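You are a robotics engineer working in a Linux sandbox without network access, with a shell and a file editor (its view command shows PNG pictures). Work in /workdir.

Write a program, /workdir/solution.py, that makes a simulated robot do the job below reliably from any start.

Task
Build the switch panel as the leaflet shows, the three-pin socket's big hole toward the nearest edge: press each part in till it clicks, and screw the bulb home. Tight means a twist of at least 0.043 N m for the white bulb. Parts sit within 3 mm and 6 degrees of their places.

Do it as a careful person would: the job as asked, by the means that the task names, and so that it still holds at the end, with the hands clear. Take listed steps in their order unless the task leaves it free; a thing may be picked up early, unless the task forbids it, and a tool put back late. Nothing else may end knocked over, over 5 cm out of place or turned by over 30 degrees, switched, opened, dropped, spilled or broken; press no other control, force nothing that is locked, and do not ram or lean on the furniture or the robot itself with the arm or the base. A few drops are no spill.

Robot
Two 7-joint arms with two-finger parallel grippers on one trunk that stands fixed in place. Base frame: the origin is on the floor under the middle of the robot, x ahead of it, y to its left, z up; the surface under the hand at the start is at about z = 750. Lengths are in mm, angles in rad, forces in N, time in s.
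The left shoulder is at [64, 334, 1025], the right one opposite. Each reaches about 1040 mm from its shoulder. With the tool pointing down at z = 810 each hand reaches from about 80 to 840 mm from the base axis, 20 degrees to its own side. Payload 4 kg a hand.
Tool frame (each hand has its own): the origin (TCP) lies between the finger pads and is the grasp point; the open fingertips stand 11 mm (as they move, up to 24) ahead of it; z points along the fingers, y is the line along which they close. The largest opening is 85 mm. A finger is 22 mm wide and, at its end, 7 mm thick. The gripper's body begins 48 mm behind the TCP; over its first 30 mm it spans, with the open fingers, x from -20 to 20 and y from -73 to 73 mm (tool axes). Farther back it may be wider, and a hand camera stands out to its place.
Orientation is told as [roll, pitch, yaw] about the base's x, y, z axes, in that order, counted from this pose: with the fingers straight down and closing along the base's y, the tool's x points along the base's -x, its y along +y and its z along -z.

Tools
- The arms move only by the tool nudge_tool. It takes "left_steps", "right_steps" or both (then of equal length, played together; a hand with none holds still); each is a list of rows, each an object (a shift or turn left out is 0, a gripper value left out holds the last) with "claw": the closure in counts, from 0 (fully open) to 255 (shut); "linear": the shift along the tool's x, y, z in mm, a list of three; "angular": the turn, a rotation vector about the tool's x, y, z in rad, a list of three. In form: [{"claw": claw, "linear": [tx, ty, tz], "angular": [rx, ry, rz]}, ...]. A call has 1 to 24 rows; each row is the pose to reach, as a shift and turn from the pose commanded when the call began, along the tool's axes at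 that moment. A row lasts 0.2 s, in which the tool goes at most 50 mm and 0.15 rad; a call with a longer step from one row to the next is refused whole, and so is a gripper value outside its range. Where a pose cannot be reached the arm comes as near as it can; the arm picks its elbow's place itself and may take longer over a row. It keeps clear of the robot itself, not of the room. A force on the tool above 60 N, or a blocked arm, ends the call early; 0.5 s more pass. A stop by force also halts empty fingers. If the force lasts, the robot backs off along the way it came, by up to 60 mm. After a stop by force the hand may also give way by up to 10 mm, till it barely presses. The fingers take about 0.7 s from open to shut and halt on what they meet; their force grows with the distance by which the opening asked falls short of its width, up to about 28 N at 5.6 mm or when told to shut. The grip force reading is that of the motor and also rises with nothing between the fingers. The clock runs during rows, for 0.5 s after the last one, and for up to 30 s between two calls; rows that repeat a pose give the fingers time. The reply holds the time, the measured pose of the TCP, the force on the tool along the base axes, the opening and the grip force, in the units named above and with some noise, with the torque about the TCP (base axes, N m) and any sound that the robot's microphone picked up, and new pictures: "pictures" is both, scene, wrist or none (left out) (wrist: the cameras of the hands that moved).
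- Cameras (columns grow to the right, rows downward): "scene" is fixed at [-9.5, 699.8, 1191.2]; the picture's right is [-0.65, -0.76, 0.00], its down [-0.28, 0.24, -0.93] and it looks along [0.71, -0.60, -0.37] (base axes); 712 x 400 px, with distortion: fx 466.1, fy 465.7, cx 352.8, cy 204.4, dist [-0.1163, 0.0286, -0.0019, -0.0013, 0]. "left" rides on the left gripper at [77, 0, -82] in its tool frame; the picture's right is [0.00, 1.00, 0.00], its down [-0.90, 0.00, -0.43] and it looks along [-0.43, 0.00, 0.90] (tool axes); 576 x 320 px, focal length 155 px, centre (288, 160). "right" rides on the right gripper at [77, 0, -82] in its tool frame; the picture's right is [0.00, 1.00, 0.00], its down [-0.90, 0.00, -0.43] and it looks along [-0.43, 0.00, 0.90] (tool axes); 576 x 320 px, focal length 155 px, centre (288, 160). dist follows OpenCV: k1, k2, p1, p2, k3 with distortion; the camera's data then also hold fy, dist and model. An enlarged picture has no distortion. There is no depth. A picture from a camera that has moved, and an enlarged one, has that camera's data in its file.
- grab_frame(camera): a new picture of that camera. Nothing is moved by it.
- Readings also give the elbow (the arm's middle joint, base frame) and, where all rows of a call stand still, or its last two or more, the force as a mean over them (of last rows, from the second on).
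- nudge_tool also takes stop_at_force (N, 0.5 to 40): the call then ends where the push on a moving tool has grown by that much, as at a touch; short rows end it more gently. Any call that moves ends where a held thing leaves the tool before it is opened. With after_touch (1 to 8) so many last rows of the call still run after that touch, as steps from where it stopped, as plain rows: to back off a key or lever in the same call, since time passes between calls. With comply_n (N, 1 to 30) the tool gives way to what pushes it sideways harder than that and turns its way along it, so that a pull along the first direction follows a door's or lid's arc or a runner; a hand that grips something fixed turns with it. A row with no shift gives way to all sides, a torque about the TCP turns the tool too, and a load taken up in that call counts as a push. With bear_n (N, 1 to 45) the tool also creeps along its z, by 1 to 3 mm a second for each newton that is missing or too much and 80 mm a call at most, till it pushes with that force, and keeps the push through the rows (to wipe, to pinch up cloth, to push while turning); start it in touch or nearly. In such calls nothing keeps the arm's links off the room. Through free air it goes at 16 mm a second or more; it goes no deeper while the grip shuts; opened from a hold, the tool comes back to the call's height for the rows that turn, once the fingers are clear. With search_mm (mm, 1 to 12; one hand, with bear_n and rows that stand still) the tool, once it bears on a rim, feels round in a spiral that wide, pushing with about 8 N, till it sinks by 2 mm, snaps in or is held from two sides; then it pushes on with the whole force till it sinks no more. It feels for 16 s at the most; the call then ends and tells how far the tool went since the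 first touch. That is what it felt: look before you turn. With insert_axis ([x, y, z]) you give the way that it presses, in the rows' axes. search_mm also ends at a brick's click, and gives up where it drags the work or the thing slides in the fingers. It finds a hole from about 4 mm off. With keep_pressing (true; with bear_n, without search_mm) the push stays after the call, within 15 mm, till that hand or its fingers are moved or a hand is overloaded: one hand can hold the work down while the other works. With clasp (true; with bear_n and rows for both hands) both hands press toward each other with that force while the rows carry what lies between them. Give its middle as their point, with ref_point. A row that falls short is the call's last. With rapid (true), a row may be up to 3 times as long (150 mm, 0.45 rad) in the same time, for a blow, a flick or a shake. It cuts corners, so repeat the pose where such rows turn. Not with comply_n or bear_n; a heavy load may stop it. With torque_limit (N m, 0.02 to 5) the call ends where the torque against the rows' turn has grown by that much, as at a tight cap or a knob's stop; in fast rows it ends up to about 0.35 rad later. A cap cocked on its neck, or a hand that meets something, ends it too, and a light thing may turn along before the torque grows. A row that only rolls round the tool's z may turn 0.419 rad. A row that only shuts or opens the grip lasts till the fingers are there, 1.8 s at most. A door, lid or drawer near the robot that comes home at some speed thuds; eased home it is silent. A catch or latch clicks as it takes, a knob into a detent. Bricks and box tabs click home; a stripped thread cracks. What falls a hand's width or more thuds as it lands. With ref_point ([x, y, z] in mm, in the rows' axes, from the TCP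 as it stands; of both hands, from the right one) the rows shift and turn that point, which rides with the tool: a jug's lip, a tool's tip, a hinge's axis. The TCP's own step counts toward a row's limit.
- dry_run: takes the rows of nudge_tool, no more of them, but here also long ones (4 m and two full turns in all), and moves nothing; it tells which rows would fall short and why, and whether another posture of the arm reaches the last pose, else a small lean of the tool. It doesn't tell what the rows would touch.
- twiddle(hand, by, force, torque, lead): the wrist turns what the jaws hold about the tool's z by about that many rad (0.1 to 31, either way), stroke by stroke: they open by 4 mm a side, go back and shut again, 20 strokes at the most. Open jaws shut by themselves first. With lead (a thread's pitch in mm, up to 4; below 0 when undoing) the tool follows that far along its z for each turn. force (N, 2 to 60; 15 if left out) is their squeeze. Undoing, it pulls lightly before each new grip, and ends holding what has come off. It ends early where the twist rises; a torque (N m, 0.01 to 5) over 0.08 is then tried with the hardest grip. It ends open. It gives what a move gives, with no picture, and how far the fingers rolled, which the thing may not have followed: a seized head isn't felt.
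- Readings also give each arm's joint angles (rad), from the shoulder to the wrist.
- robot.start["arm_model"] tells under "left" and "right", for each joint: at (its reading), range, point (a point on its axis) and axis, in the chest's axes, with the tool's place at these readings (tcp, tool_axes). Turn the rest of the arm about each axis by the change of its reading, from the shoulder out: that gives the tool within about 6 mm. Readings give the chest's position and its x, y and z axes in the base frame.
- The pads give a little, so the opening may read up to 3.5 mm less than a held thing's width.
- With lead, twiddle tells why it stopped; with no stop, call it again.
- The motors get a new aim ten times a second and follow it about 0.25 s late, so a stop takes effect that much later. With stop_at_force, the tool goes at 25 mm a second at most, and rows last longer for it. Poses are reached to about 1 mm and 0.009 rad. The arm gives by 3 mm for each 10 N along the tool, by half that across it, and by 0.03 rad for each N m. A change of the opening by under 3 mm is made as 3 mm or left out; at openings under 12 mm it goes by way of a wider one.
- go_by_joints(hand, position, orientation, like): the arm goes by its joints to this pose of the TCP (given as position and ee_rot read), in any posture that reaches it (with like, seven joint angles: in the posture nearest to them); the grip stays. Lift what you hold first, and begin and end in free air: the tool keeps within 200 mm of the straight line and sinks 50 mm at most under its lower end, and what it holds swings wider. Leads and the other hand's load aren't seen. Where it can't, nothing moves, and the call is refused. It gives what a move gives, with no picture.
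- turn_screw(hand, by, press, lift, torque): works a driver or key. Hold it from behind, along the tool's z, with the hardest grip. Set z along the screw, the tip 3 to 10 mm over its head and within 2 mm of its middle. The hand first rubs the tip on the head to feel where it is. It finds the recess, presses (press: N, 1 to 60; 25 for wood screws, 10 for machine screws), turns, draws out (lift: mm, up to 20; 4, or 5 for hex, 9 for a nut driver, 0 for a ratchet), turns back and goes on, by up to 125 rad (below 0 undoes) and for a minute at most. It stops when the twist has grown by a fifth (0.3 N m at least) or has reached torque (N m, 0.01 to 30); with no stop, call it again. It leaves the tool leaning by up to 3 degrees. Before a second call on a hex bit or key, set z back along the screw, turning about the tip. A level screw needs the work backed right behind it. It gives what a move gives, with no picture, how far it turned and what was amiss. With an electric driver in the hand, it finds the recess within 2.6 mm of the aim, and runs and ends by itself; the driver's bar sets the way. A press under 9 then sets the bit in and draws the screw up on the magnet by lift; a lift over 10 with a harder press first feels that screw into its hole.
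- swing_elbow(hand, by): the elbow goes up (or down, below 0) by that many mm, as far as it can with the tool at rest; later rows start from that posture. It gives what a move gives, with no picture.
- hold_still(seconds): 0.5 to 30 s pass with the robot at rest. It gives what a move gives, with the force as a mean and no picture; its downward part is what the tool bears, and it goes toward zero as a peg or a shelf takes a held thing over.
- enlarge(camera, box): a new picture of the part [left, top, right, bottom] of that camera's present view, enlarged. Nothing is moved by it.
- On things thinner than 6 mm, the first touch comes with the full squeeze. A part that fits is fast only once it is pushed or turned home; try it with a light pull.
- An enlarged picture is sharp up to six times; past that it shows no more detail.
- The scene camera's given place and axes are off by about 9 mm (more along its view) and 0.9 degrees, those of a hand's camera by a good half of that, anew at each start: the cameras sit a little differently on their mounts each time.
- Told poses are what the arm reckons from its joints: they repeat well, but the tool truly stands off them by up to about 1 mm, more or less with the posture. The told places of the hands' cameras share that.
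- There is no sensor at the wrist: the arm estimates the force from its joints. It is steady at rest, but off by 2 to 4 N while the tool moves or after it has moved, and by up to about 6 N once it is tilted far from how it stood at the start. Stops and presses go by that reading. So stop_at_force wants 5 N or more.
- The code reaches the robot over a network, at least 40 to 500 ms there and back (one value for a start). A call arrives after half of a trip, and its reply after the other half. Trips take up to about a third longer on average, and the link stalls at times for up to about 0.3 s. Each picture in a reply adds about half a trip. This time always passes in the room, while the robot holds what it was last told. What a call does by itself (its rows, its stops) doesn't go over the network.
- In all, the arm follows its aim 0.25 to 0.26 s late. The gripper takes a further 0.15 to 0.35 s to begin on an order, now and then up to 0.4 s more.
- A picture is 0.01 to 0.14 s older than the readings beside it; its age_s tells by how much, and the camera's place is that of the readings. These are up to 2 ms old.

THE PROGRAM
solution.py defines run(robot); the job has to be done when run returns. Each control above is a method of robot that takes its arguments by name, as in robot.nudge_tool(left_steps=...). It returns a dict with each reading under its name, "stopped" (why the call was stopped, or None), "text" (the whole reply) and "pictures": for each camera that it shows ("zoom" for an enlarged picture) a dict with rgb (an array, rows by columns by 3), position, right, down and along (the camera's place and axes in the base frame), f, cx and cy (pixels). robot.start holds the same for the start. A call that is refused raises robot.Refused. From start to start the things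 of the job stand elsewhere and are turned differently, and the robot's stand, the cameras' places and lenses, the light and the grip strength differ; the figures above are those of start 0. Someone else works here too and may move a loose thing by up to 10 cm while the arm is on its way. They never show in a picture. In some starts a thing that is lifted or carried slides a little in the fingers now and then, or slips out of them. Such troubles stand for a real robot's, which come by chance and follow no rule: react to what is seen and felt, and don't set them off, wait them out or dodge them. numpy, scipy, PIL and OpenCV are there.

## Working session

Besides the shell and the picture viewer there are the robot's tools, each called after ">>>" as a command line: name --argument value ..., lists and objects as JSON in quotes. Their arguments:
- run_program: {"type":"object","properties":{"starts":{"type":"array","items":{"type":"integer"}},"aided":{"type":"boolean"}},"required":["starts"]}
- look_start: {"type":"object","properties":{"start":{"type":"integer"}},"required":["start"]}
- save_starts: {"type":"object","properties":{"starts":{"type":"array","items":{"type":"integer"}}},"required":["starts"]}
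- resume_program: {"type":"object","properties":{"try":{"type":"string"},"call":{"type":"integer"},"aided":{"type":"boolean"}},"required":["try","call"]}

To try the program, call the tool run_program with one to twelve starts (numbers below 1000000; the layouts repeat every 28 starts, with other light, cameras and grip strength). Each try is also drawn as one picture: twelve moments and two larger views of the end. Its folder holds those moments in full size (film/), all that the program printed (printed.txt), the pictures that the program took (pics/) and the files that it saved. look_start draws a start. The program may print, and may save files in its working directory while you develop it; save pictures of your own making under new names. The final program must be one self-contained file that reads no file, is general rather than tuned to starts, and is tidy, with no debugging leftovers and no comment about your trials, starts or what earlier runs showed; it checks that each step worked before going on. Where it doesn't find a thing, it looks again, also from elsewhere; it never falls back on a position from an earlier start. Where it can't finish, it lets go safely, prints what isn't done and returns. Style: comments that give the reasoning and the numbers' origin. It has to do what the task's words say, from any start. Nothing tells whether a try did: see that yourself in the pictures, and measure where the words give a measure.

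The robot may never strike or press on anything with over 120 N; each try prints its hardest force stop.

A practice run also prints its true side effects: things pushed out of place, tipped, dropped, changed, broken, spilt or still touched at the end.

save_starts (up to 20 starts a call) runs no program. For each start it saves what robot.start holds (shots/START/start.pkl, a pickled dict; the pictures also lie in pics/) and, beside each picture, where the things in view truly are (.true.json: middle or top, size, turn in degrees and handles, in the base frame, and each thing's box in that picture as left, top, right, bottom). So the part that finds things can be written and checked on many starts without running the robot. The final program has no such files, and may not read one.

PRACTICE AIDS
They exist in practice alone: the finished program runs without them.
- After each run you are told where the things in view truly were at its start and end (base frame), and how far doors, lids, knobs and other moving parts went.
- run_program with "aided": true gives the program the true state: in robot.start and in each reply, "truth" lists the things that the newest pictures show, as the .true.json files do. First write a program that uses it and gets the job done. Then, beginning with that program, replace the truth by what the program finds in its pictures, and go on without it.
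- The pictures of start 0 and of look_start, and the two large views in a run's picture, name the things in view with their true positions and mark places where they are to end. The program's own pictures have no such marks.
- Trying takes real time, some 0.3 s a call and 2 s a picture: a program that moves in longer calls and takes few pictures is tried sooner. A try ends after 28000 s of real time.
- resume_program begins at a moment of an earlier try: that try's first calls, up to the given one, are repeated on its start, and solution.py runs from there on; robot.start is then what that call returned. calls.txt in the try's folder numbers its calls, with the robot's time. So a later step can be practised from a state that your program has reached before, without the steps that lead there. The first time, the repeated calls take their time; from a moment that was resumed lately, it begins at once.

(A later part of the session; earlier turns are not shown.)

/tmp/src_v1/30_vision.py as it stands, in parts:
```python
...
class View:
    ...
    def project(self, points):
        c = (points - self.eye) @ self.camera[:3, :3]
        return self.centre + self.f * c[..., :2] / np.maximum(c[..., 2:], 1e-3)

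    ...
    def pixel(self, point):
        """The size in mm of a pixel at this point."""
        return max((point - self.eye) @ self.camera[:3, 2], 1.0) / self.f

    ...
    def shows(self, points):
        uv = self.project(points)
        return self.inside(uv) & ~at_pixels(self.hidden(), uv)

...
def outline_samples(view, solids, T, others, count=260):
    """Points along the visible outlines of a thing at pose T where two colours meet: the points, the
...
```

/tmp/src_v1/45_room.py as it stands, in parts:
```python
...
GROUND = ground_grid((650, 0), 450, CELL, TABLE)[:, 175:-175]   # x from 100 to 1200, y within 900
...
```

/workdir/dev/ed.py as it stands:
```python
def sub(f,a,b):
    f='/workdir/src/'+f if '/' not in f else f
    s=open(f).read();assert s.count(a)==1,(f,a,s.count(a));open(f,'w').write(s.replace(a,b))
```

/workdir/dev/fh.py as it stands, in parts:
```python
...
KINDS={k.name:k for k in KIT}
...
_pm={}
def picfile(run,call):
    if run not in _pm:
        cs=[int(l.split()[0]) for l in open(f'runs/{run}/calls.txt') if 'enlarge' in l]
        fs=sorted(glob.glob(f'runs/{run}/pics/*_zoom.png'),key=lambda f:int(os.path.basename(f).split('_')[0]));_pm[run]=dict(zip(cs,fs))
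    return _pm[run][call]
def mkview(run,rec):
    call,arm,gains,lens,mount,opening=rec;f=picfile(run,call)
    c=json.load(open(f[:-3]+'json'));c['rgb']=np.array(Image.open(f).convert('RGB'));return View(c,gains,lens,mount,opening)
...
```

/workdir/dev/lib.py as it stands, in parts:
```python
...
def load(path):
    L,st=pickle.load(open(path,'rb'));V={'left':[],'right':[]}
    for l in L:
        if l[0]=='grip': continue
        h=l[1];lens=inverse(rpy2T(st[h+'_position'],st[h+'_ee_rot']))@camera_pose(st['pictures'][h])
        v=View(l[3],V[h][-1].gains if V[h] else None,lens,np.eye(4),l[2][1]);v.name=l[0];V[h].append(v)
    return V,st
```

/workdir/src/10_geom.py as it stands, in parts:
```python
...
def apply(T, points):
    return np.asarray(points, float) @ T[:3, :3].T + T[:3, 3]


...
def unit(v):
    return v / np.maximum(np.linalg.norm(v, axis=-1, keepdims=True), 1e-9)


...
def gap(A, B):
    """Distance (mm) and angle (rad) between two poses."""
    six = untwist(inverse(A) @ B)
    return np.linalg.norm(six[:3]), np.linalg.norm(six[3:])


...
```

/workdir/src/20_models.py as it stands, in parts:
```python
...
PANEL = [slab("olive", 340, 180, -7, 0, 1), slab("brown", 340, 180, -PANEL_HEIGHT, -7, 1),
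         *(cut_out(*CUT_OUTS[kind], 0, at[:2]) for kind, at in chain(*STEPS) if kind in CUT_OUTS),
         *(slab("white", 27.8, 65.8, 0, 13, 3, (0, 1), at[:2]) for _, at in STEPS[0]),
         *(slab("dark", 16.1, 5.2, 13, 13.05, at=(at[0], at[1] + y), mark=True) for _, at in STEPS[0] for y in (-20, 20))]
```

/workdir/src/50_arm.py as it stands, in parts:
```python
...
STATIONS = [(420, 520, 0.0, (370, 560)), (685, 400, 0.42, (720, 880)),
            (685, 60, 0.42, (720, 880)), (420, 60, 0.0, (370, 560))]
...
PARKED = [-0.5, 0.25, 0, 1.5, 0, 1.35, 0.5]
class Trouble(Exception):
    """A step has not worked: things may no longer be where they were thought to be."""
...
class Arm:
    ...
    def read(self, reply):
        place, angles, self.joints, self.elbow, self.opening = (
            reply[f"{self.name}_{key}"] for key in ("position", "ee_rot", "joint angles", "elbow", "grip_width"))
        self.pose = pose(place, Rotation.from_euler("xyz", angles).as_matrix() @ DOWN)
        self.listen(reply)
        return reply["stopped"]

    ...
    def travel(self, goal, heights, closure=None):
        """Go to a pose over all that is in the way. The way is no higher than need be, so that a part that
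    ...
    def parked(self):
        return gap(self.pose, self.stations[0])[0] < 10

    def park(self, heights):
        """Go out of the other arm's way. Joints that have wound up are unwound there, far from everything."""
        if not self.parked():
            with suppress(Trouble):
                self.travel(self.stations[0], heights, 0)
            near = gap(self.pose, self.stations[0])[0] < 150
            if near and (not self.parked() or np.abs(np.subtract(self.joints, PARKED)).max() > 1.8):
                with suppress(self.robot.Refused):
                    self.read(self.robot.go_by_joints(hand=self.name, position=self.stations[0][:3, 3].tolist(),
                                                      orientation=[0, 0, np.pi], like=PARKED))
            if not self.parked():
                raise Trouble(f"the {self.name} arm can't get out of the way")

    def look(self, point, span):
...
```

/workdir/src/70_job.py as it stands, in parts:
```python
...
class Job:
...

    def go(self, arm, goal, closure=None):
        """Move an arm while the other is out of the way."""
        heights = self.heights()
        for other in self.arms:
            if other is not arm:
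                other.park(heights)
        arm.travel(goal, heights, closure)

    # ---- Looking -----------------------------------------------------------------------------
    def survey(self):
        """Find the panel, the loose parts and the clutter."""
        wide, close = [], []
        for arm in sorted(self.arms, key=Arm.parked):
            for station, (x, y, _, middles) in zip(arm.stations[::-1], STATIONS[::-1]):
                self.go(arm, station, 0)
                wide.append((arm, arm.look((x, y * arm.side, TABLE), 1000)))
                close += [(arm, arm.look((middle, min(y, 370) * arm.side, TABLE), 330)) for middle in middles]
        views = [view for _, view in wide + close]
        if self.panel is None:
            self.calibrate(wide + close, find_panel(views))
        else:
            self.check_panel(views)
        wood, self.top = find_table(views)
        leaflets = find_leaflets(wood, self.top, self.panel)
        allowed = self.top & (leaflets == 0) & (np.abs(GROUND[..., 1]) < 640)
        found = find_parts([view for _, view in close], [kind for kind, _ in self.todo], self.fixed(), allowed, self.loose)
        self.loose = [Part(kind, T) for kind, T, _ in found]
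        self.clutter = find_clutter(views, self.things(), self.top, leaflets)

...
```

```bash
cd /workdir && cat dev/dbg.py dev/mk.sh dev/res.sh dev/ed.py dev/sm.sh dev/lg.sh dev/fh.py dev/st.py dev/lib.py
```

```text
# ======== DEV ONLY ========
import pickle,time,traceback,os,base64,zlib,sys
np.set_printoptions(precision=1,suppress=True,linewidth=200)
PAD_OUT=2600
class D: calls=0;n=0;t=0;job=None;on=True;reply=None;views=[];low=[]
class Rob:
    def __init__(s,r): s.r=r;s.start=r.start;s.Refused=r.Refused
    def __getattr__(s,name):
        f=getattr(s.r,name)
        def g(**k):
            r=f(**k);D.calls+=1
            if 'time' in r: D.t=r['time'];D.reply=r
            odd=[l for l in r['text'].split('\n') if not l.startswith(('stops so far','left_','right_','time','chest','picture','truth','left joints allow','right joints allow')) and l.strip()]
            if (name!='enlarge' and (odd or name not in('nudge_tool','swing_elbow'))) or 'heard' in r['text']: print('      #%d %s'%(D.calls,name),' / '.join(odd).replace('the force on the tool changed by as much as was asked; the commanded pose now lies on the row\'s line, as far along as the tool got','force')[:400])
            return r
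        return g
def _ov(view,solids,T,others,T0):
    im=np.clip(view.rgb,0,255).astype('u1')[...,::-1].copy()
    s=outline_samples(view,solids,T,list(others),300)
    if s is not None:
        for u in view.project(s[0]): cv2.circle(im,(int(u[0]*16-8),int(u[1]*16-8)),9,(255,0,255),-1,cv2.LINE_AA,4)
    return im
_fit=fit
def fit(views,solids,T,others=(),*a,**k):
    T1,q=_fit(views,solids,T,others,*a,**k)
    who=sys._getframe(1).f_code.co_name
    if who=='<listcomp>': who=sys._getframe(2).f_code.co_name
    if who not in('rate','find_panel'):
        D.n+=1;d=np.r_[T1[:3,3]-T[:3,3],Rotation.from_matrix(T1[:3,:3]@T[:3,:3].T).as_rotvec()*57.3]
        print('    fit%d %s q %.2f'%(D.n,who,q),T1[:3,3],d)
        cv2.imwrite('f%03d.jpg'%D.n,_ov(views[0],solids,T1,others,T))
        D.recs.append(dict(n=D.n,who=who,views=[v.rec for v in views],solids=_nm(solids),T=T,others=[(_nm(s),U) for s,U in others],a=a,k=k,T1=T1,q=q))
        pickle.dump(D.recs,open('fits.pkl','wb'))
    return T1,q
def _nm(s):
    if s is PANEL: return 'panel'
    return next((k.name for k in KIT if k.solids is s),None)
D.recs=[]
_look=Arm.look
def look(s,p,span):
    v=_look(s,p,span);v.rec=(D.calls,s.name,s.gains,s.lens,s.mount,s.opening);return v
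Arm.look=look
_bear=Arm.bear
def bear(s,force,**o):
    z=s.pose.copy();_bear(s,force,**o);print('    bear #%d'%D.calls,force,list(o),'z %.1f d'%s.pose[2,3],(s.pose-z)[:3,3],'%.1f deg'%(57.3*gap(s.pose,z)[1]),'F',np.array(D.reply[s.name+'_force']),'w',s.opening)
Arm.bear=bear
_lg=Arm.let_go
def let_go(s,slack):
    z=s.pose.copy();s.load=None;s.grip(claw(s.opening+slack));d=(s.pose-z)[:3,3]
    if np.abs(d).max()>1.5: print('    letgo jumped',d)
    s.rise(HOVER)
Arm.let_go=let_go
_line=Arm.line
def line(s,goal,step,**o):
    r=_line(s,goal,step,**o)
    if (o and (r or step<=5)) or step<=3: print('    line #%d %s'%(D.calls,o.get('stop_at_force','')),'z %.1f err'%s.pose[2,3],(s.pose-goal)[:3,3],'%.1f deg'%(57.3*gap(s.pose,goal)[1]),'F',np.array(D.reply[s.name+'_force']),'w',s.opening)
    return r
Arm.line=line
def _ln(T): return '%d%s'%(np.degrees(angle_between(T[:3,2],-Z)),'v' if T[2,0]<-.05 else '')
_take=Job.take
def take(s,m,slack):
    print('  t=%.0f #%d'%(D.t,D.calls),m.part.kind.name,m.arm.name,m.part.pose[:3,3],_ln(m.part.pose@m.grip.pose),'>',_ln(m.goal@m.grip.pose),m.place[1] if m.place else m.goal[:3,3],'w',m.grip.width,'short %.1f cost %.1f'%(m.short,m.cost),'askew'*m.grip.askew,'slack',slack)
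    return _take(s,m,slack)
Job.take=take
_press=Job.press
def press(s,part,seat,force):
    a=_press(s,part,seat,force);print('    pressed',force,a.name,_ln(a.pose));return a
Job.press=press
_fp=find_parts
def find_parts(views,wanted,known,allowed,earlier):
    F=_fp(views,wanted,known,allowed,earlier);miss=list(wanted)
    for k,T,sc in F: miss.remove(k)
    print('  SURVEY #%d'%D.calls,len(F),'missing',[k.name for k in miss],'low',[(k.name,T[:3,3].round().tolist(),round(float(sc),2)) for k,T,sc in F if sc<0.45 or T[2,3]>772])
    D.found=F;return F
_survey=Job.survey
def survey(s):
    old=list(s.loose);_survey(s);save_state(s)
    if old: print('  NEW',[(p.kind.name,p.pose[:3,3].round().tolist(),round(float(p.pose[2,2]),2)) for p in s.loose if not any(q.kind is p.kind and gap(p.pose,q.pose)[0]<6 for q in old)])
Job.survey=survey
_fn=Job.fit_next
def fit_next(s):
    _fn(s);save_state(s)
Job.fit_next=fit_next
KINDS={k.name:k for k in KIT}
def save_state(j):
    st=dict(model=MODEL,panel=j.panel,top=np.packbits(j.top),clutter=(j.clutter-TABLE).round().astype('i2'),todo=[(k.name,a) for k,a in j.todo],seated=[(k.name,T) for k,T in j.seated],
      loose=[(p.kind.name,p.pose,p.doubt,p.squared) for p in j.loose],arms=[(a.lens,a.f,a.size,a.mount,a.gains) for a in j.arms],calls=D.calls)
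    open('state%03d.pkl'%D.calls,'wb').write(zlib.compress(pickle.dumps(st)))
_Job=Job
def make_job(robot):
    global MODEL
    if 'STATE' not in globals():
        MODEL=robot.start['arm_model'];return _Job(Rob(robot)),False
    st=pickle.loads(zlib.decompress(base64.b64decode(STATE)));MODEL=st['model'];r=Rob(robot);r.start=dict(robot.start)
    r.start['arm_model']=MODEL;r.start['pictures']={h:dict(position=[0,0,0],right=X,down=Y,along=Z,f=1,rgb=np.zeros((3,3,3))) for h in('left','right')};r.start['text']=''
    if 'left_position' not in r.start:
        q=robot.hold_still(seconds=0.5);q.pop('pictures',None);q['text']='';r.start.update(q);st['calls']+=1
    j=_Job(r);j.panel=st['panel'];j.top=np.unpackbits(st['top'])[:GROUND[...,0].size].reshape(GROUND.shape[:2])>0;j.clutter=(st['clutter']+TABLE).astype('f4')
    j.todo=[(KINDS[k],a) for k,a in st['todo']];j.seated=[(KINDS[k],T) for k,T in st['seated']]
    for k,T,l,q in st['loose']: p=Part(KINDS[k],T);p.doubt=l;p.squared=q;j.loose.append(p)
    for a,v in zip(j.arms,st['arms']): a.lens,a.f,a.size,a.mount,a.gains=v
    D.calls=st['calls'];return j,True
_run=run
def run(robot):
    global Job
    j,resumed=make_job(robot);t0=time.time();Job=lambda r:j
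    if resumed:
        def skip():
            del j.survey
        j.survey=skip
    if 'hook' in globals(): hook(j)
    _run(robot);print('real %.0f'%(time.time()-t0));print('.'*int(globals().get('PAD_OUT',0)))
cd /workdir; cat src/*.py "$@" > solution.py; python3 -c "import ast;ast.parse(open('solution.py').read())"
# usage: res.sh statefile files...
s=$1; shift
python3 -c "import base64;print('STATE=',repr(base64.b64encode(open('$s','rb').read()).decode()))" > /tmp/state.py
sh dev/mk.sh /tmp/state.py dev/dbg.py "$@"
def sub(f,a,b):
    f='/workdir/src/'+f if '/' not in f else f
    s=open(f).read();assert s.count(a)==1,(f,a,s.count(a));open(f,'w').write(s.replace(a,b))
for d in runs/$1_*; do echo "== $d: presses $(grep -c 'pressed 30' $d/printed.txt)/$(grep -c 'pressed 38' $d/printed.txt)/$(grep -c 'pressed 45' $d/printed.txt) search $(grep -c 'since the first touch' $d/printed.txt) askew $(grep -c ' askew ' $d/printed.txt) thud $(grep -c 'thud' $d/printed.txt) $(grep -E 'Not done|built|Error' $d/printed.txt | cut -c1-50)"; grep -E "Looking again|NEW \[\(|missing \['|passed its limit|go_by" $d/printed.txt | sed 's/ low .*//; s/stopped in row.*force on the tool//; s/(the readings.*//; s/Looking again/LA/' | cut -c1-130 | uniq -c | sed 's/^ *1 //' | head -${2:-8}; done
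# lg.sh run : cleaned log
sed -e 's/stops so far: [0-9]*, the hardest at [0-9]* N//' -e 's/nudge_tool  *\/ /nudge_tool /' -e 's/; the commanded pose is now the measured one//' -e 's/stopped in row \([0-9]*\) ([a-z]* hand)/row\1/' runs/$1/printed.txt | grep -vE "nudge_tool *$|swing_elbow *$" | cut -c1-${2:-170}
exec(open('/workdir/dev/lib.py').read())
from PIL import Image
import os,collections
KINDS={k.name:k for k in KIT}
def SOL(n): return PANEL if n=='panel' else KINDS[n].solids
_pm={}
def picfile(run,call):
    if run not in _pm:
        cs=[int(l.split()[0]) for l in open(f'runs/{run}/calls.txt') if 'enlarge' in l]
        fs=sorted(glob.glob(f'runs/{run}/pics/*_zoom.png'),key=lambda f:int(os.path.basename(f).split('_')[0]));_pm[run]=dict(zip(cs,fs))
    return _pm[run][call]
def mkview(run,rec):
    call,arm,gains,lens,mount,opening=rec;f=picfile(run,call)
    c=json.load(open(f[:-3]+'json'));c['rgb']=np.array(Image.open(f).convert('RGB'));return View(c,gains,lens,mount,opening)
def recs(pat):
    for d in sorted(glob.glob(f'runs/{pat}*')):
        if os.path.exists(d+'/fits.pkl'):
            for r in pickle.load(open(d+'/fits.pkl','rb')):
                r['run']=os.path.basename(d)
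                if r['solids'] and all(n for n,_ in r['others']): yield r
def ov(view,solids,T,others,text=''):
    im=np.clip(view.rgb,0,255).astype('u1')[...,::-1].copy();s=outline_samples(view,solids,T,list(others),300)
    if s is not None:
        for u in view.project(s[0]): cv2.circle(im,(int(u[0]*16-8),int(u[1]*16-8)),9,(255,0,255),-1,cv2.LINE_AA,4)
    cv2.putText(im,text,(4,16),0,.5,(0,255,255),1);return im
def sheet(ims,cols,path,crop=None):
    if crop: ims=[np.r_[i[:20,:crop],i[20:,288-crop//2:288+crop//2]] for i in ims]
    while len(ims)%cols: ims.append(ims[0]*0)
    cv2.imwrite(path,np.vstack([np.hstack(ims[i:i+cols]) for i in range(0,len(ims),cols)]))
def oth(r): return [(SOL(n),T) for n,T in r['others']]
exec(open('/workdir/dev/lib.py').read())
import zlib
KINDS={k.name:k for k in KIT}
class FA(Arm):
    def __init__(s,m,n,v):
        s.kinematics=Kinematics(m[n],np.array([0,0,1024.8]));s.name=n;s.side=np.sign(s.kinematics.shoulder[1]);s.lens,s.f,s.size,s.mount,s.gains=v;s.p=False;s.missed=[]
    def parked(s): return s.p
def job(path):
    st=pickle.loads(zlib.decompress(open(path,'rb').read()));j=Job.__new__(Job)
    j.arms=[FA(st['model'],n,v) for n,v in zip(('left','right'),st['arms'])]
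    j.panel=st['panel'];j.top=np.unpackbits(st['top'])[:GROUND[...,0].size].reshape(GROUND.shape[:2])>0;j.clutter=(st['clutter']+TABLE).astype('f4')
    j.todo=[(KINDS[k],a) for k,a in st['todo']];j.seated=[(KINDS[k],T) for k,T in st['seated']];j.loose=[]
    for k,T,l,q in st['loose']: p=Part(KINDS[k],T);p.loose=l;p.squared=q;j.loose.append(p)
    return j
from PIL import Image
def pic(run,n,arm,opening=85):
    fs=sorted(glob.glob(f'runs/{run}/pics/*_zoom.png'));f=fs[n] if isinstance(n,int) else f'runs/{run}/pics/{n}_zoom.png'
    c=json.load(open(f[:-3]+'json'));c['rgb']=np.array(Image.open(f).convert('RGB'));return View(c,arm.gains,arm.lens,arm.mount,opening)
import sys,pickle,time,glob,json
sys.path.insert(0,'/workdir/dev')
for f in sorted(glob.glob('/workdir/src/*.py')): exec(compile(open(f).read(),f,'exec'))
from mont import mont
np.set_printoptions(precision=2,suppress=True,linewidth=170)
NAMES={'white switch':SWITCH,'porcelain fuse':FUSE,'red indicator':LAMP,'two-pin socket':TWO_PIN,'three-pin socket':THREE_PIN,'fan regulator':REGULATOR,'batten holder':HOLDER,'blue knob':KNOB}
def rpy2T(p,r): return pose(p,Rotation.from_euler('xyz',r).as_matrix()@DOWN)
def truth_of(n):
    out={}
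    for c in('left','right','scene'):
        for t in json.load(open(f'/workdir/shots/{n%28}/pics/000_{c}.true.json'))['things']: out[tuple(t['centre'])]=t
    return list(out.values())
def overlay(view,items,scale=1):
    im=cv2.resize(np.clip(view.rgb,0,255).astype('u1')[...,::-1],None,fx=scale,fy=scale,interpolation=cv2.INTER_CUBIC)
    for i,(solids,T) in enumerate(items):
        s=outline_samples(view,solids,T,items[:i]+items[i+1:],300)
        if s is None: continue
        for u in view.project(s[0])*scale: cv2.circle(im,(int(u[0]*16-8),int(u[1]*16-8)),8,(255,0,255),-1,cv2.LINE_AA,4)
    return im
def load(path):
    L,st=pickle.load(open(path,'rb'));V={'left':[],'right':[]}
    for l in L:
        if l[0]=='grip': continue
        h=l[1];lens=inverse(rpy2T(st[h+'_position'],st[h+'_ee_rot']))@camera_pose(st['pictures'][h])
        v=View(l[3],V[h][-1].gains if V[h] else None,lens,np.eye(4),l[2][1]);v.name=l[0];V[h].append(v)
    return V,st
```

```bash
cd /workdir && sh dev/sm.sh 023 10; sh dev/lg.sh 023_start14 220 | head -30; head -5 runs/023_start14/calls.txt | cut -c1-250
```

```text
== runs/023_start0: presses 13/1/1 search 4 askew 0 thud 0 The panel is built.
LA: the fuse isn't where it was seen
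LA: the black plug doesn't click home
== runs/023_start10: presses 10/0/0 search 0 askew 0 thud 0 The panel is built.
== runs/023_start11: presses 6/0/0 search 1 askew 0 thud 0 The panel is built.
      #127 go_by_joints 
LA: the green plug doesn't sit in the fingers as it should
  NEW [('green plug', [546.0, -276.0, 759.0], -0.0)]
== runs/023_start12: presses 11/1/0 search 1 askew 1 thud 0 The panel is built.
      #261 nudge_tool heard: snap /  passed its limit at 60 N 
LA: the white switch isn't where it was seen
  NEW [('white switch', [668.0, 376.0, 762.0], 0.19)]
== runs/023_start14: presses 0/0/0 search 0 askew 0 thud 0 Not done: fuse, fuse, fuse, three-pin socket, batt
      8 LA: the left arm fell short of a pose
      #77 go_by_joints 
== runs/023_start15: presses 9/0/0 search 2 askew 23 thud 0 The panel is built.
LA: the three-pin socket doesn't come up
  NEW [('three-pin socket', [504.0, -333.0, 766.0], 1.0)]
LA: the left arm was stopped on its way: stopped in row 21 (left hand): the held thing left the tool; the commanded pose is now th
  NEW [('white switch', [405.0, 84.0, 764.0], -1.0)]
      #455 go_by_joints 
LA: the left arm was stopped on its way: stopped in row 14 (left hand): the held thing left the tool; the commanded pose is now th
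  NEW [('white switch', [394.0, 0.0, 764.0], -1.0)]
      3 LA: the white switch can't be turned the right way
LA: the right arm was stopped on its way: stopped in row 5 (right hand): the held thing left the tool; the commanded pose is now t
  NEW [('white switch', [478.0, -260.0, 762.0], 0.19)]
== runs/023_start4: presses 11/0/0 search 4 askew 1 thud 0 The panel is built.
LA: the fuse isn't where it was seen
  NEW [('fuse', [496.0, 315.0, 763.0], -0.26)]
      #356 nudge_tool heard: snap /  passed its limit at 60 N 
== runs/023_start5: presses 11/0/0 search 2 askew 0 thud 0 The panel is built.
LA: the left arm was stopped on its way: stopped in row 12 (left hand): the held thing left the tool; the commanded pose is now th
  NEW [('white switch', [526.0, 212.0, 762.0], 0.19)]
== runs/023_start6: presses 12/1/1 search 5 askew 0 thud 0 Not done: black plug, bulb
LA: the fuse doesn't go into its place
  NEW [('fuse', [555.0, 329.0, 762.0], -0.0)]
LA: the right arm was stopped on its way: stopped in row 5 (right hand): the held thing left the tool; the commanded pose is now t
  NEW [('three-pin socket', [444.0, -287.0, 766.0], 1.0)]
LA: the right arm was stopped on its way: stopped in row 7 (right hand): the held thing left the tool; the commanded pose is now t
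  NEW [('three-pin socket', [532.0, -197.0, 766.0], 1.0)]
      #387 nudge_tool heard: snap /  passed its limit at 60 N 
LA: the black plug isn't in its place
  SURVEY #715 1 missing ['black plug']
LA: no black plug is to be seen
== runs/023_start7: presses 3/0/0 search 0 askew 0 thud 0 Not done: three-pin socket, batten holder, fan reg
LA: the right arm was stopped on its way: stopped in row 15 (right hand): the held thing left the tool; the commanded pose is now 
  NEW [('three-pin socket', [195.0, -12.0, 774.0], 0.52)]
LA: no hand can get at the three-pin socket
  NEW [('three-pin socket', [195.0, 28.0, 774.0], 0.52)]
LA: no hand can get at the three-pin socket
  NEW [('three-pin socket', [195.0, 19.0, 774.0], 0.52)]
      2 LA: no hand can get at the three-pin socket
  NEW [('three-pin socket', [368.0, 7.0, 766.0], 1.0)]
      2 LA: no hand can get at the three-pin socket
  NEW [('three-pin socket', [195.0, 9.0, 774.0], 0.52)]
== runs/023_start8: presses 9/0/0 search 0 askew 0 thud 0 The panel is built.
LA: the white switch isn't in the fingers
  NEW [('white switch', [707.0, 259.0, 762.0], 0.19)]
== runs/023_start9: presses 12/0/0 search 5 askew 0 thud 0 The panel is built.
      #9 nudge_tool left hand out of reach, approached as far as the arm can: row 5 (row 5: joint 1 at its end (1 is at the shoulder); short by 20.0 mm and 0.035 rad)
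      #10 nudge_tool left hand out of reach, approached as far as the arm can: row 1 (row 1: joint 1 at its end (1 is at the shoulder); short by 26.0 mm and 0.035 rad)
      #11 nudge_tool left hand out of reach, approached as far as the arm can: row 1 (row 1: joint 1 at its end (1 is at the shoulder); short by 19.0 mm and 0.035 rad)
Looking again: the left arm fell short of a pose
      #12 swing_elbow left hand out of reach, approached as far as the arm can: row 1
      #17 swing_elbow left hand out of reach, approached as far as the arm can: row 1
      #18 nudge_tool left hand out of reach, approached as far as the arm can: row 5 (row 5: joint 1 at its end (1 is at the shoulder); short by 39.0 mm and 0.052 rad)
      #19 nudge_tool left hand out of reach, approached as far as the arm can: row 1 (row 1: joint 1 at its end (1 is at the shoulder); short by 19.0 mm and 0.035 rad)
      #20 nudge_tool left hand out of reach, approached as far as the arm can: row 1 (row 1: joint 1 at its end (1 is at the shoulder); short by 20.0 mm and 0.035 rad)
Looking again: the left arm fell short of a pose
      #21 swing_elbow left hand out of reach, approached as far as the arm can: row 1
      #26 swing_elbow left hand out of reach, approached as far as the arm can: row 1
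      #27 nudge_tool left hand out of reach, approached as far as the arm can: row 5 (row 5: joint 1 at its end (1 is at the shoulder); short by 20.0 mm and 0.035 rad)
      #28 nudge_tool left hand out of reach, approached as far as the arm can: row 1 (row 1: joint 1 at its end (1 is at the shoulder); short by 20.0 mm and 0.035 rad)
      #29 nudge_tool left hand out of reach, approached as far as the arm can: row 1 (row 1: joint 1 at its end (1 is at the shoulder); short by 22.0 mm and 0.035 rad)
Looking again: the left arm fell short of a pose
      #30 swing_elbow left hand out of reach, approached as far as the arm can: row 1
      #35 swing_elbow left hand out of reach, approached as far as the arm can: row 1
      #36 nudge_tool left hand out of reach, approached as far as the arm can: row 5 (row 5: joint 1 at its end (1 is at the shoulder); short by 38.0 mm and 0.052 rad)
      #37 nudge_tool left hand out of reach, approached as far as the arm can: row 1 (row 1: joint 1 at its end (1 is at the shoulder); short by 28.0 mm and 0.052 rad)
      #38 nudge_tool left hand out of reach, approached as far as the arm can: row 1 (row 1: joint 1 at its end (1 is at the shoulder); short by 22.0 mm and 0.035 rad)
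Looking again: the left arm fell short of a pose
      #39 swing_elbow left hand out of reach, approached as far as the arm can: row 1
      #44 swing_elbow left hand out of reach, approached as far as the arm can: row 1
      #45 nudge_tool left hand out of reach, approached as far as the arm can: row 5 (row 5: joint 1 at its end (1 is at the shoulder); short by 38.0 mm and 0.052 rad)
      #46 nudge_tool left hand out of reach, approached as far as the arm can: row 1 (row 1: joint 1 at its end (1 is at the shoulder); short by 26.0 mm and 0.035 rad)
      #47 nudge_tool left hand out of reach, approached as far as the arm can: row 1 (row 1: joint 1 at its end (1 is at the shoulder); short by 22.0 mm and 0.035 rad)
Looking again: the left arm fell short of a pose
      #48 swing_elbow left hand out of reach, approached as far as the arm can: row 1
      #53 swing_elbow left hand out of reach, approached as far as the arm can: row 1
1 5.4 s nudge_tool
2 7.1 s nudge_tool
3 9.6 s swing_elbow
4 15.1 s nudge_tool
5 16.7 s nudge_tool
```

```bash
cd /workdir && cat > /tmp/a.py <<'E'
import pickle,glob,numpy as np
np.set_printoptions(precision=2,suppress=True,linewidth=200)
for n in range(28):
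    s=pickle.load(open(f'shots/{n}/start.pkl','rb'))
    print(n,np.round(s['left_position']),np.array(s['left_joint angles']),np.round(s['right_position']),np.array(s['right_joint angles']))
E
python3 /tmp/a.py; ls shots | wc -l
```

```text
0 [ 490.  339. 1082.] [ 0.73  0.43  1.16  1.43 -0.39  1.53 -2.73] [ 433. -155. 1067.] [-0.1   0.33 -0.76  1.49  0.23  1.41  2.48]
1 [ 498.  217. 1004.] [-0.27  0.5  -0.81  1.5   0.37  1.3   2.56] [ 481. -254. 1057.] [-0.55  0.53 -1.19  1.46  0.49  1.48  2.5 ]
2 [ 509.  191. 1009.] [-0.12  0.5  -0.67  1.44  0.31  1.32  2.57] [ 477. -261. 1017.] [-0.59  0.58 -1.24  1.57  0.56  1.39  2.44]
3 [ 445.  116. 1085.] [ 0.14  0.36 -0.54  1.35  0.18  1.48  2.48] [ 544. -352. 1002.] [ 0.51  0.56  0.93  1.44 -0.45  1.37 -2.7 ]
4 [ 538.   78. 1027.] [ 0.25  0.62 -0.47  1.11  0.27  1.46  2.47] [ 518. -406. 1039.] [ 0.49  0.53  1.09  1.43 -0.47  1.46 -2.55]
5 [ 527.  311. 1030.] [-0.53  0.57 -0.98  1.39  0.47  1.42  2.7 ] [ 538.  -78. 1003.] [ 0.26  0.62 -0.43  1.18  0.25  1.39  2.48]
6 [ 510.  189. 1048.] [-0.19  0.52 -0.83  1.33  0.38  1.45  2.52] [ 483. -248. 1007.] [-0.53  0.6  -1.2   1.56  0.56  1.37  2.42]
7 [ 437.  143. 1074.] [-0.02  0.34 -0.67  1.44  0.21  1.44  2.48] [ 482. -252. 1038.] [-0.54  0.55 -1.18  1.5   0.5   1.44  2.48]
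8 [ 509.  189. 1035.] [-0.18  0.52 -0.81  1.37  0.37  1.41  2.52] [ 499. -215. 1062.] [-0.36  0.54 -1.06  1.36  0.47  1.51  2.48]
9 [ 438.  139. 1056.] [ 0.15  0.31 -0.43  1.48  0.13  1.38  2.55] [ 497. -219. 1026.] [-0.39  0.57 -1.08  1.46  0.5   1.41  2.44]
10 [ 421.  183. 1094.] [-0.09  0.24 -0.61  1.48  0.13  1.47  2.62] [ 431. -160. 1093.] [-0.08  0.3  -0.7   1.43  0.19  1.49  2.53]
11 [ 454.   74. 1107.] [ 0.4   0.39 -0.28  1.18  0.11  1.58  2.48] [ 474. -265. 1081.] [-0.61  0.53 -1.29  1.42  0.51  1.56  2.5 ]
12 [ 518.  164. 1036.] [-0.    0.51 -0.59  1.31  0.28  1.41  2.57] [ 491. -234. 1064.] [-0.44  0.52 -1.1   1.4   0.46  1.5   2.51]
13 [ 437.  141. 1108.] [-0.01  0.33 -0.68  1.34  0.2   1.54  2.49] [ 488. -240. 1017.] [-0.49  0.58 -1.15  1.52  0.53  1.39  2.44]
14 [ 459.  291. 1059.] [ 2.3  -0.71  1.47  1.59  0.71  1.62  2.32] [ 441. -129. 1050.] [ 0.02  0.37 -0.67  1.47  0.23  1.38  2.44]
15 [ 499.  216. 1039.] [-0.42  0.62 -1.2   1.42  0.57  1.49  2.38] [ 408. -214. 1104.] [-0.65  0.46 -1.48  1.51  0.46  1.58  2.32]
16 [ 466.  279. 1023.] [-0.65  0.52 -1.2   1.6   0.5   1.37  2.53] [ 440. -134. 1044.] [ 0.01  0.37 -0.67  1.5   0.23  1.36  2.45]
17 [ 415.  197. 1071.] [-0.12  0.22 -0.59  1.57  0.12  1.39  2.66] [ 440. -135. 1059.] [ 0.    0.36 -0.67  1.46  0.22  1.4   2.46]
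18 [ 443.  122. 1095.] [ 0.22  0.33 -0.4   1.34  0.13  1.5   2.53] [ 467. -278. 1065.] [-0.69  0.56 -1.36  1.49  0.55  1.53  2.48]
19 [ 513.  181. 1015.] [-0.16  0.54 -0.8   1.4   0.39  1.36  2.5 ] [ 465. -282. 1038.] [-0.72  0.65 -1.46  1.57  0.64  1.5   2.38]
20 [ 503.  205. 1045.] [-0.25  0.5  -0.86  1.38  0.38  1.43  2.54] [ 486. -243. 1038.] [-0.5   0.55 -1.14  1.48  0.5   1.43  2.48]
21 [ 424.  179. 1094.] [-0.07  0.25 -0.61  1.47  0.14  1.47  2.61] [ 489. -237. 1012.] [-0.45  0.55 -1.06  1.53  0.48  1.35  2.48]
22 [ 418.  190. 1074.] [-0.08  0.22 -0.57  1.55  0.12  1.4   2.65] [ 416. -197. 1103.] [-0.44  0.31 -1.08  1.48  0.27  1.52  2.5 ]
23 [ 512.  183. 1011.] [-0.29  0.65 -1.1   1.41  0.58  1.43  2.34] [ 497. -299. 1063.] [-0.62  0.54 -1.16  1.41  0.49  1.51  2.63]
24 [ 427.  171. 1096.] [ 0.05  0.24 -0.47  1.45  0.11  1.47  2.62] [ 522. -152. 1024.] [ 0.01  0.54 -0.62  1.31  0.31  1.39  2.53]
25 [ 417.  195. 1088.] [-0.53  0.43 -1.33  1.51  0.42  1.52  2.34] [ 526. -137. 1021.] [ 0.04  0.56 -0.63  1.28  0.33  1.4   2.5 ]
26 [ 543.   -1. 1066.] [ 0.49  0.72 -0.29  0.76  0.19  1.68  2.45] [ 470. -474. 1015.] [ 0.23  0.4   0.83  1.58 -0.3   1.3  -2.5 ]
27 [ 445.  117. 1073.] [ 0.18  0.35 -0.47  1.38  0.15  1.45  2.5 ] [ 492. -233. 1029.] [-0.45  0.56 -1.1   1.48  0.5   1.41  2.47]
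31
```

```bash
cd /workdir && python3 - <<'E'
exec(open('dev/ed.py').read())
sub('50_arm.py','''        if not self.parked():
            with suppress(Trouble):
                self.travel(self.stations[0], heights, 0)
            near = gap(self.pose, self.stations[0])[0] < 150
            if near and (not self.parked() or np.abs(np.subtract(self.joints, PARKED)).max() > 1.8):
                with suppress(self.robot.Refused):
                    self.read(self.robot.go_by_joints(hand=self.name, position=self.stations[0][:3, 3].tolist(),
                                                      orientation=[0, 0, np.pi], like=PARKED))
            if not self.parked():
                raise Trouble(f"the {self.name} arm can't get out of the way")
''','''        if not self.parked():
            with suppress(Trouble):
                self.travel(self.stations[0], heights, 0)
        wound = np.abs(np.subtract(self.joints, PARKED)).max() > 1.8
        if gap(self.pose, self.stations[0])[0] < 150 and (wound or not self.parked()):
            with suppress(self.robot.Refused):
                self.read(self.robot.go_by_joints(hand=self.name, position=self.stations[0][:3, 3].tolist(),
                                                  orientation=[0, 0, np.pi], like=PARKED))
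        if not self.parked():
            raise Trouble(f"the {self.name} arm can't get out of the way")
''')
sub('70_job.py','''        for arm in sorted(self.arms, key=Arm.parked):
            for station, (x, y, _, middles) in zip(arm.stations[::-1], STATIONS[::-1]):
''','''        self.park()
        for arm in self.arms:
            for station, (x, y, _, middles) in zip(arm.stations, STATIONS):
''')
sub('70_job.py','''    def go(self, arm, goal, closure=None):
        """Move an arm while the other is out of the way."""
        heights = self.heights()
        for other in self.arms:
            if other is not arm:
                other.park(heights)
        arm.travel(goal, heights, closure)
''','''    def park(self, but=None):
        for arm in self.arms:
            if arm is not but:
                arm.park(self.heights)

    def go(self, arm, goal, closure=None):
        """Move an arm while the other is out of the way."""
        self.park(but=arm)
        arm.travel(goal, self.heights(), closure)
''')
sub('50_arm.py','self.travel(self.stations[0], heights, 0)','self.travel(self.stations[0], heights(), 0)')
E
cat >> dev/fh.py <<'E'
import zlib
def state(run,call): return pickle.loads(zlib.decompress(open(f'runs/{run}/state{call:03d}.pkl','rb').read()))
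def surveys(run): return [int(m) for m in re.findall(r'SURVEY #(\d+)',open(f'runs/{run}/printed.txt').read())]
def survey_views(run,call):
    st=state(run,call);picfile(run,min(int(l.split()[0]) for l in open(f'runs/{run}/calls.txt') if 'enlarge' in l))
    cs=[c for c in sorted(_pm[run]) if c<=call];first=call==surveys(run)[0]
    cs=cs[-28:-4] if first else cs[-24:];V=[]
    for i,c in enumerate(cs):
        left=json.load(open(picfile(run,cs[i//12*12+(0)])[:-3]+'json'))['position'][1]+json.load(open(picfile(run,cs[i//12*12+11])[:-3]+'json'))['position'][1]>0
        lens,f,size,mount,gains=st['arms'][0 if left else 1]
        V.append(mkview(run,(c,None,gains,lens,mount,85)))
    fixed=[(PANEL,st['panel'])]+[(KINDS[k].solids,st['panel']@T) for k,T in st['seated']]
    top=np.unpackbits(st['top'])[:GROUND[...,0].size].reshape(GROUND.shape[:2])>0
    return st,V,[v for i,v in enumerate(V) if i%3],fixed,top
def crops(views,place,span,path,items=(),n=6):
    vs=sorted([v for v in views if v.shows(place[None])[0]],key=lambda v:v.pixel(place)/max(unit(v.eye-place)[2],.1)**2)[:n];ims=[]
    for v in vs:
        s=320/(span/v.pixel(place));u=v.project(place)
        M=np.array([[s,0,160-s*(u[0]-.5)],[0,s,160-s*(u[1]-.5)]]);im=cv2.warpAffine(np.clip(v.rgb,0,255).astype('u1')[...,::-1],M,(320,320),flags=cv2.INTER_CUBIC)
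        for sol,T,o in items:
            q=outline_samples(v,sol,T,o,200)
            if q is not None:
                for p in (v.project(q[0])-u)*s+160: cv2.circle(im,(int(p[0]),int(p[1])),1,(255,0,255),-1)
        ims.append(im)
    if path: cv2.imwrite(path,np.hstack(ims))
    return ims
E
cat > /tmp/a.py <<'E'
exec(open('dev/fh.py').read())
rows=[]
for run,k,at in(('023_start7',1,(-10,42,0)),('023_start6',-2,(-10,42,8))):
    c=surveys(run)[k];st,V,C,fixed,top=survey_views(run,c);print(surveys(run),st['panel'][:3,3])
    rows.append(np.hstack(crops(C,apply(st['panel'],at),200,None,n=4)))
cv2.imwrite('view/a.png',np.vstack(rows))
E
export OMP_NUM_THREADS=1 OPENBLAS_NUM_THREADS=1; python3 /tmp/a.py
```

```text
[44, 194, 226, 258, 290, 322, 354, 386] [442.76 -23.78 792.  ]
[45, 183, 254, 297, 715, 747, 779, 811, 843, 875, 907] [586.87  51.92 792.  ]Traceback (most recent call last):
  File "/tmp/a.py", line 6, in <module>
    cv2.imwrite('view/a.png',np.vstack(rows))
                             ~~~~~~~~~^^^^^^
    return _nx.concatenate(arrs, 0, dtype=dtype, casting=casting)
           ~~~~~~~~~~~~~~~^^^^^^^^^^^^^^^^^^^^^^^^^^^^^^^^^^^^^^^
ValueError: all the input array dimensions except for the concatenation axis must match exactly, but along dimension 1, the array at index 0 has size 1280 and the array at index 1 has size 960
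```

View /workdir/view/a.png

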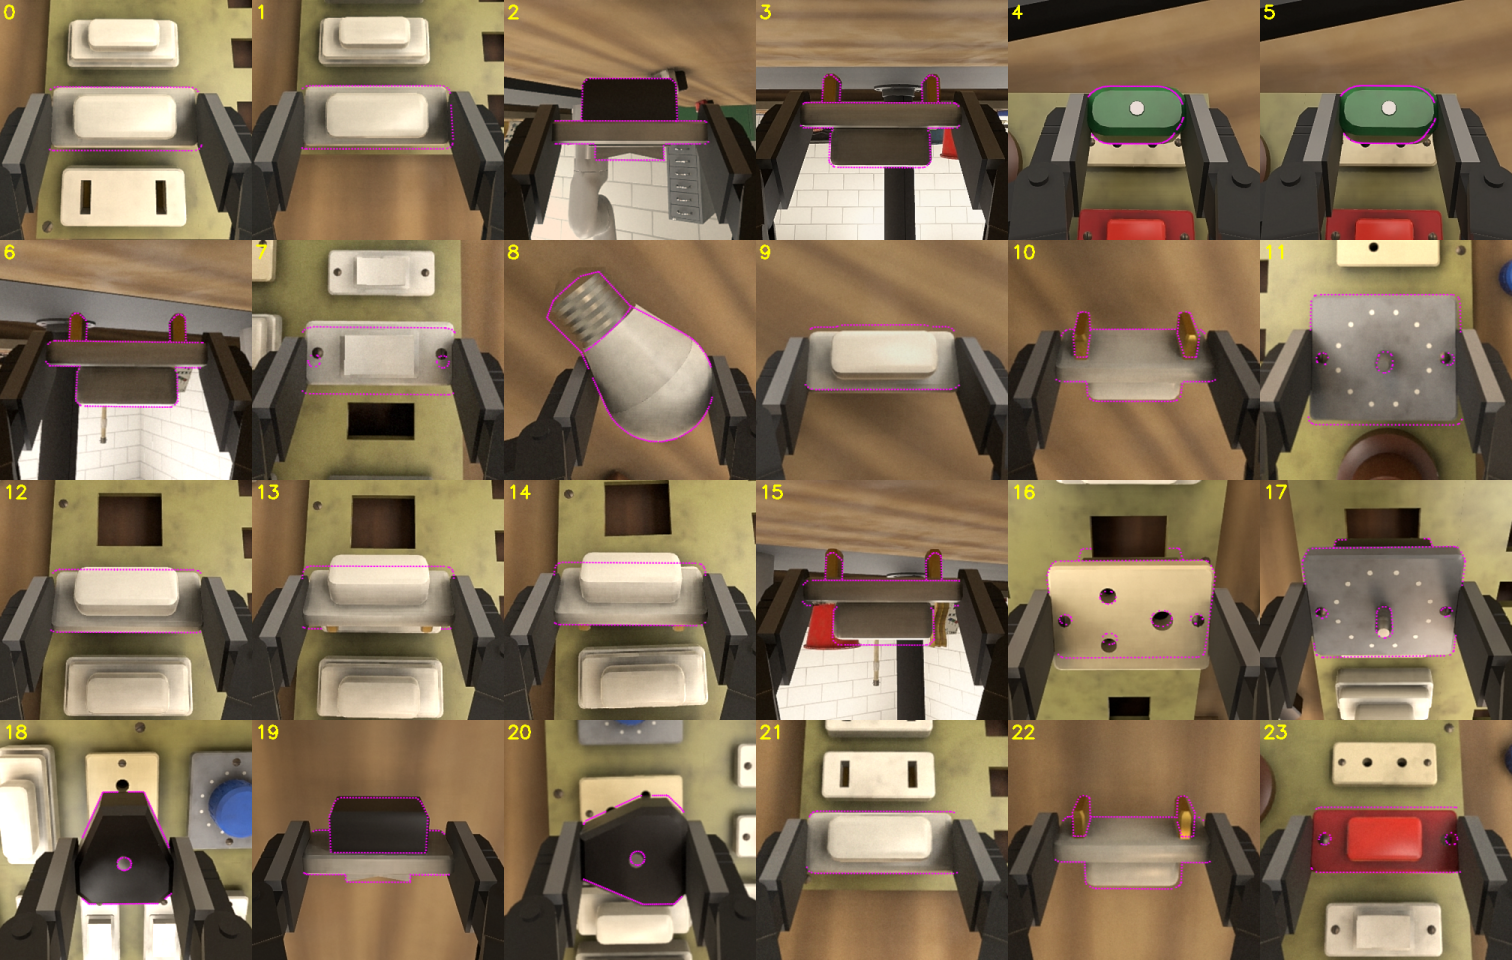

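```bash
cd /workdir && sed -i 's/^    if path: cv2.imwrite(path,np.hstack(ims))/    while len(ims)<n: ims.append(np.zeros((320,320,3),"u1"))\n    if path: cv2.imwrite(path,np.hstack(ims))/' dev/fh.py && export OMP_NUM_THREADS=1 OPENBLAS_NUM_THREADS=1; python3 /tmp/a.py
```

```text
[44, 194, 226, 258, 290, 322, 354, 386] [442.76 -23.78 792.  ]
[45, 183, 254, 297, 715, 747, 779, 811, 843, 875, 907] [586.87  51.92 792.  ]
```

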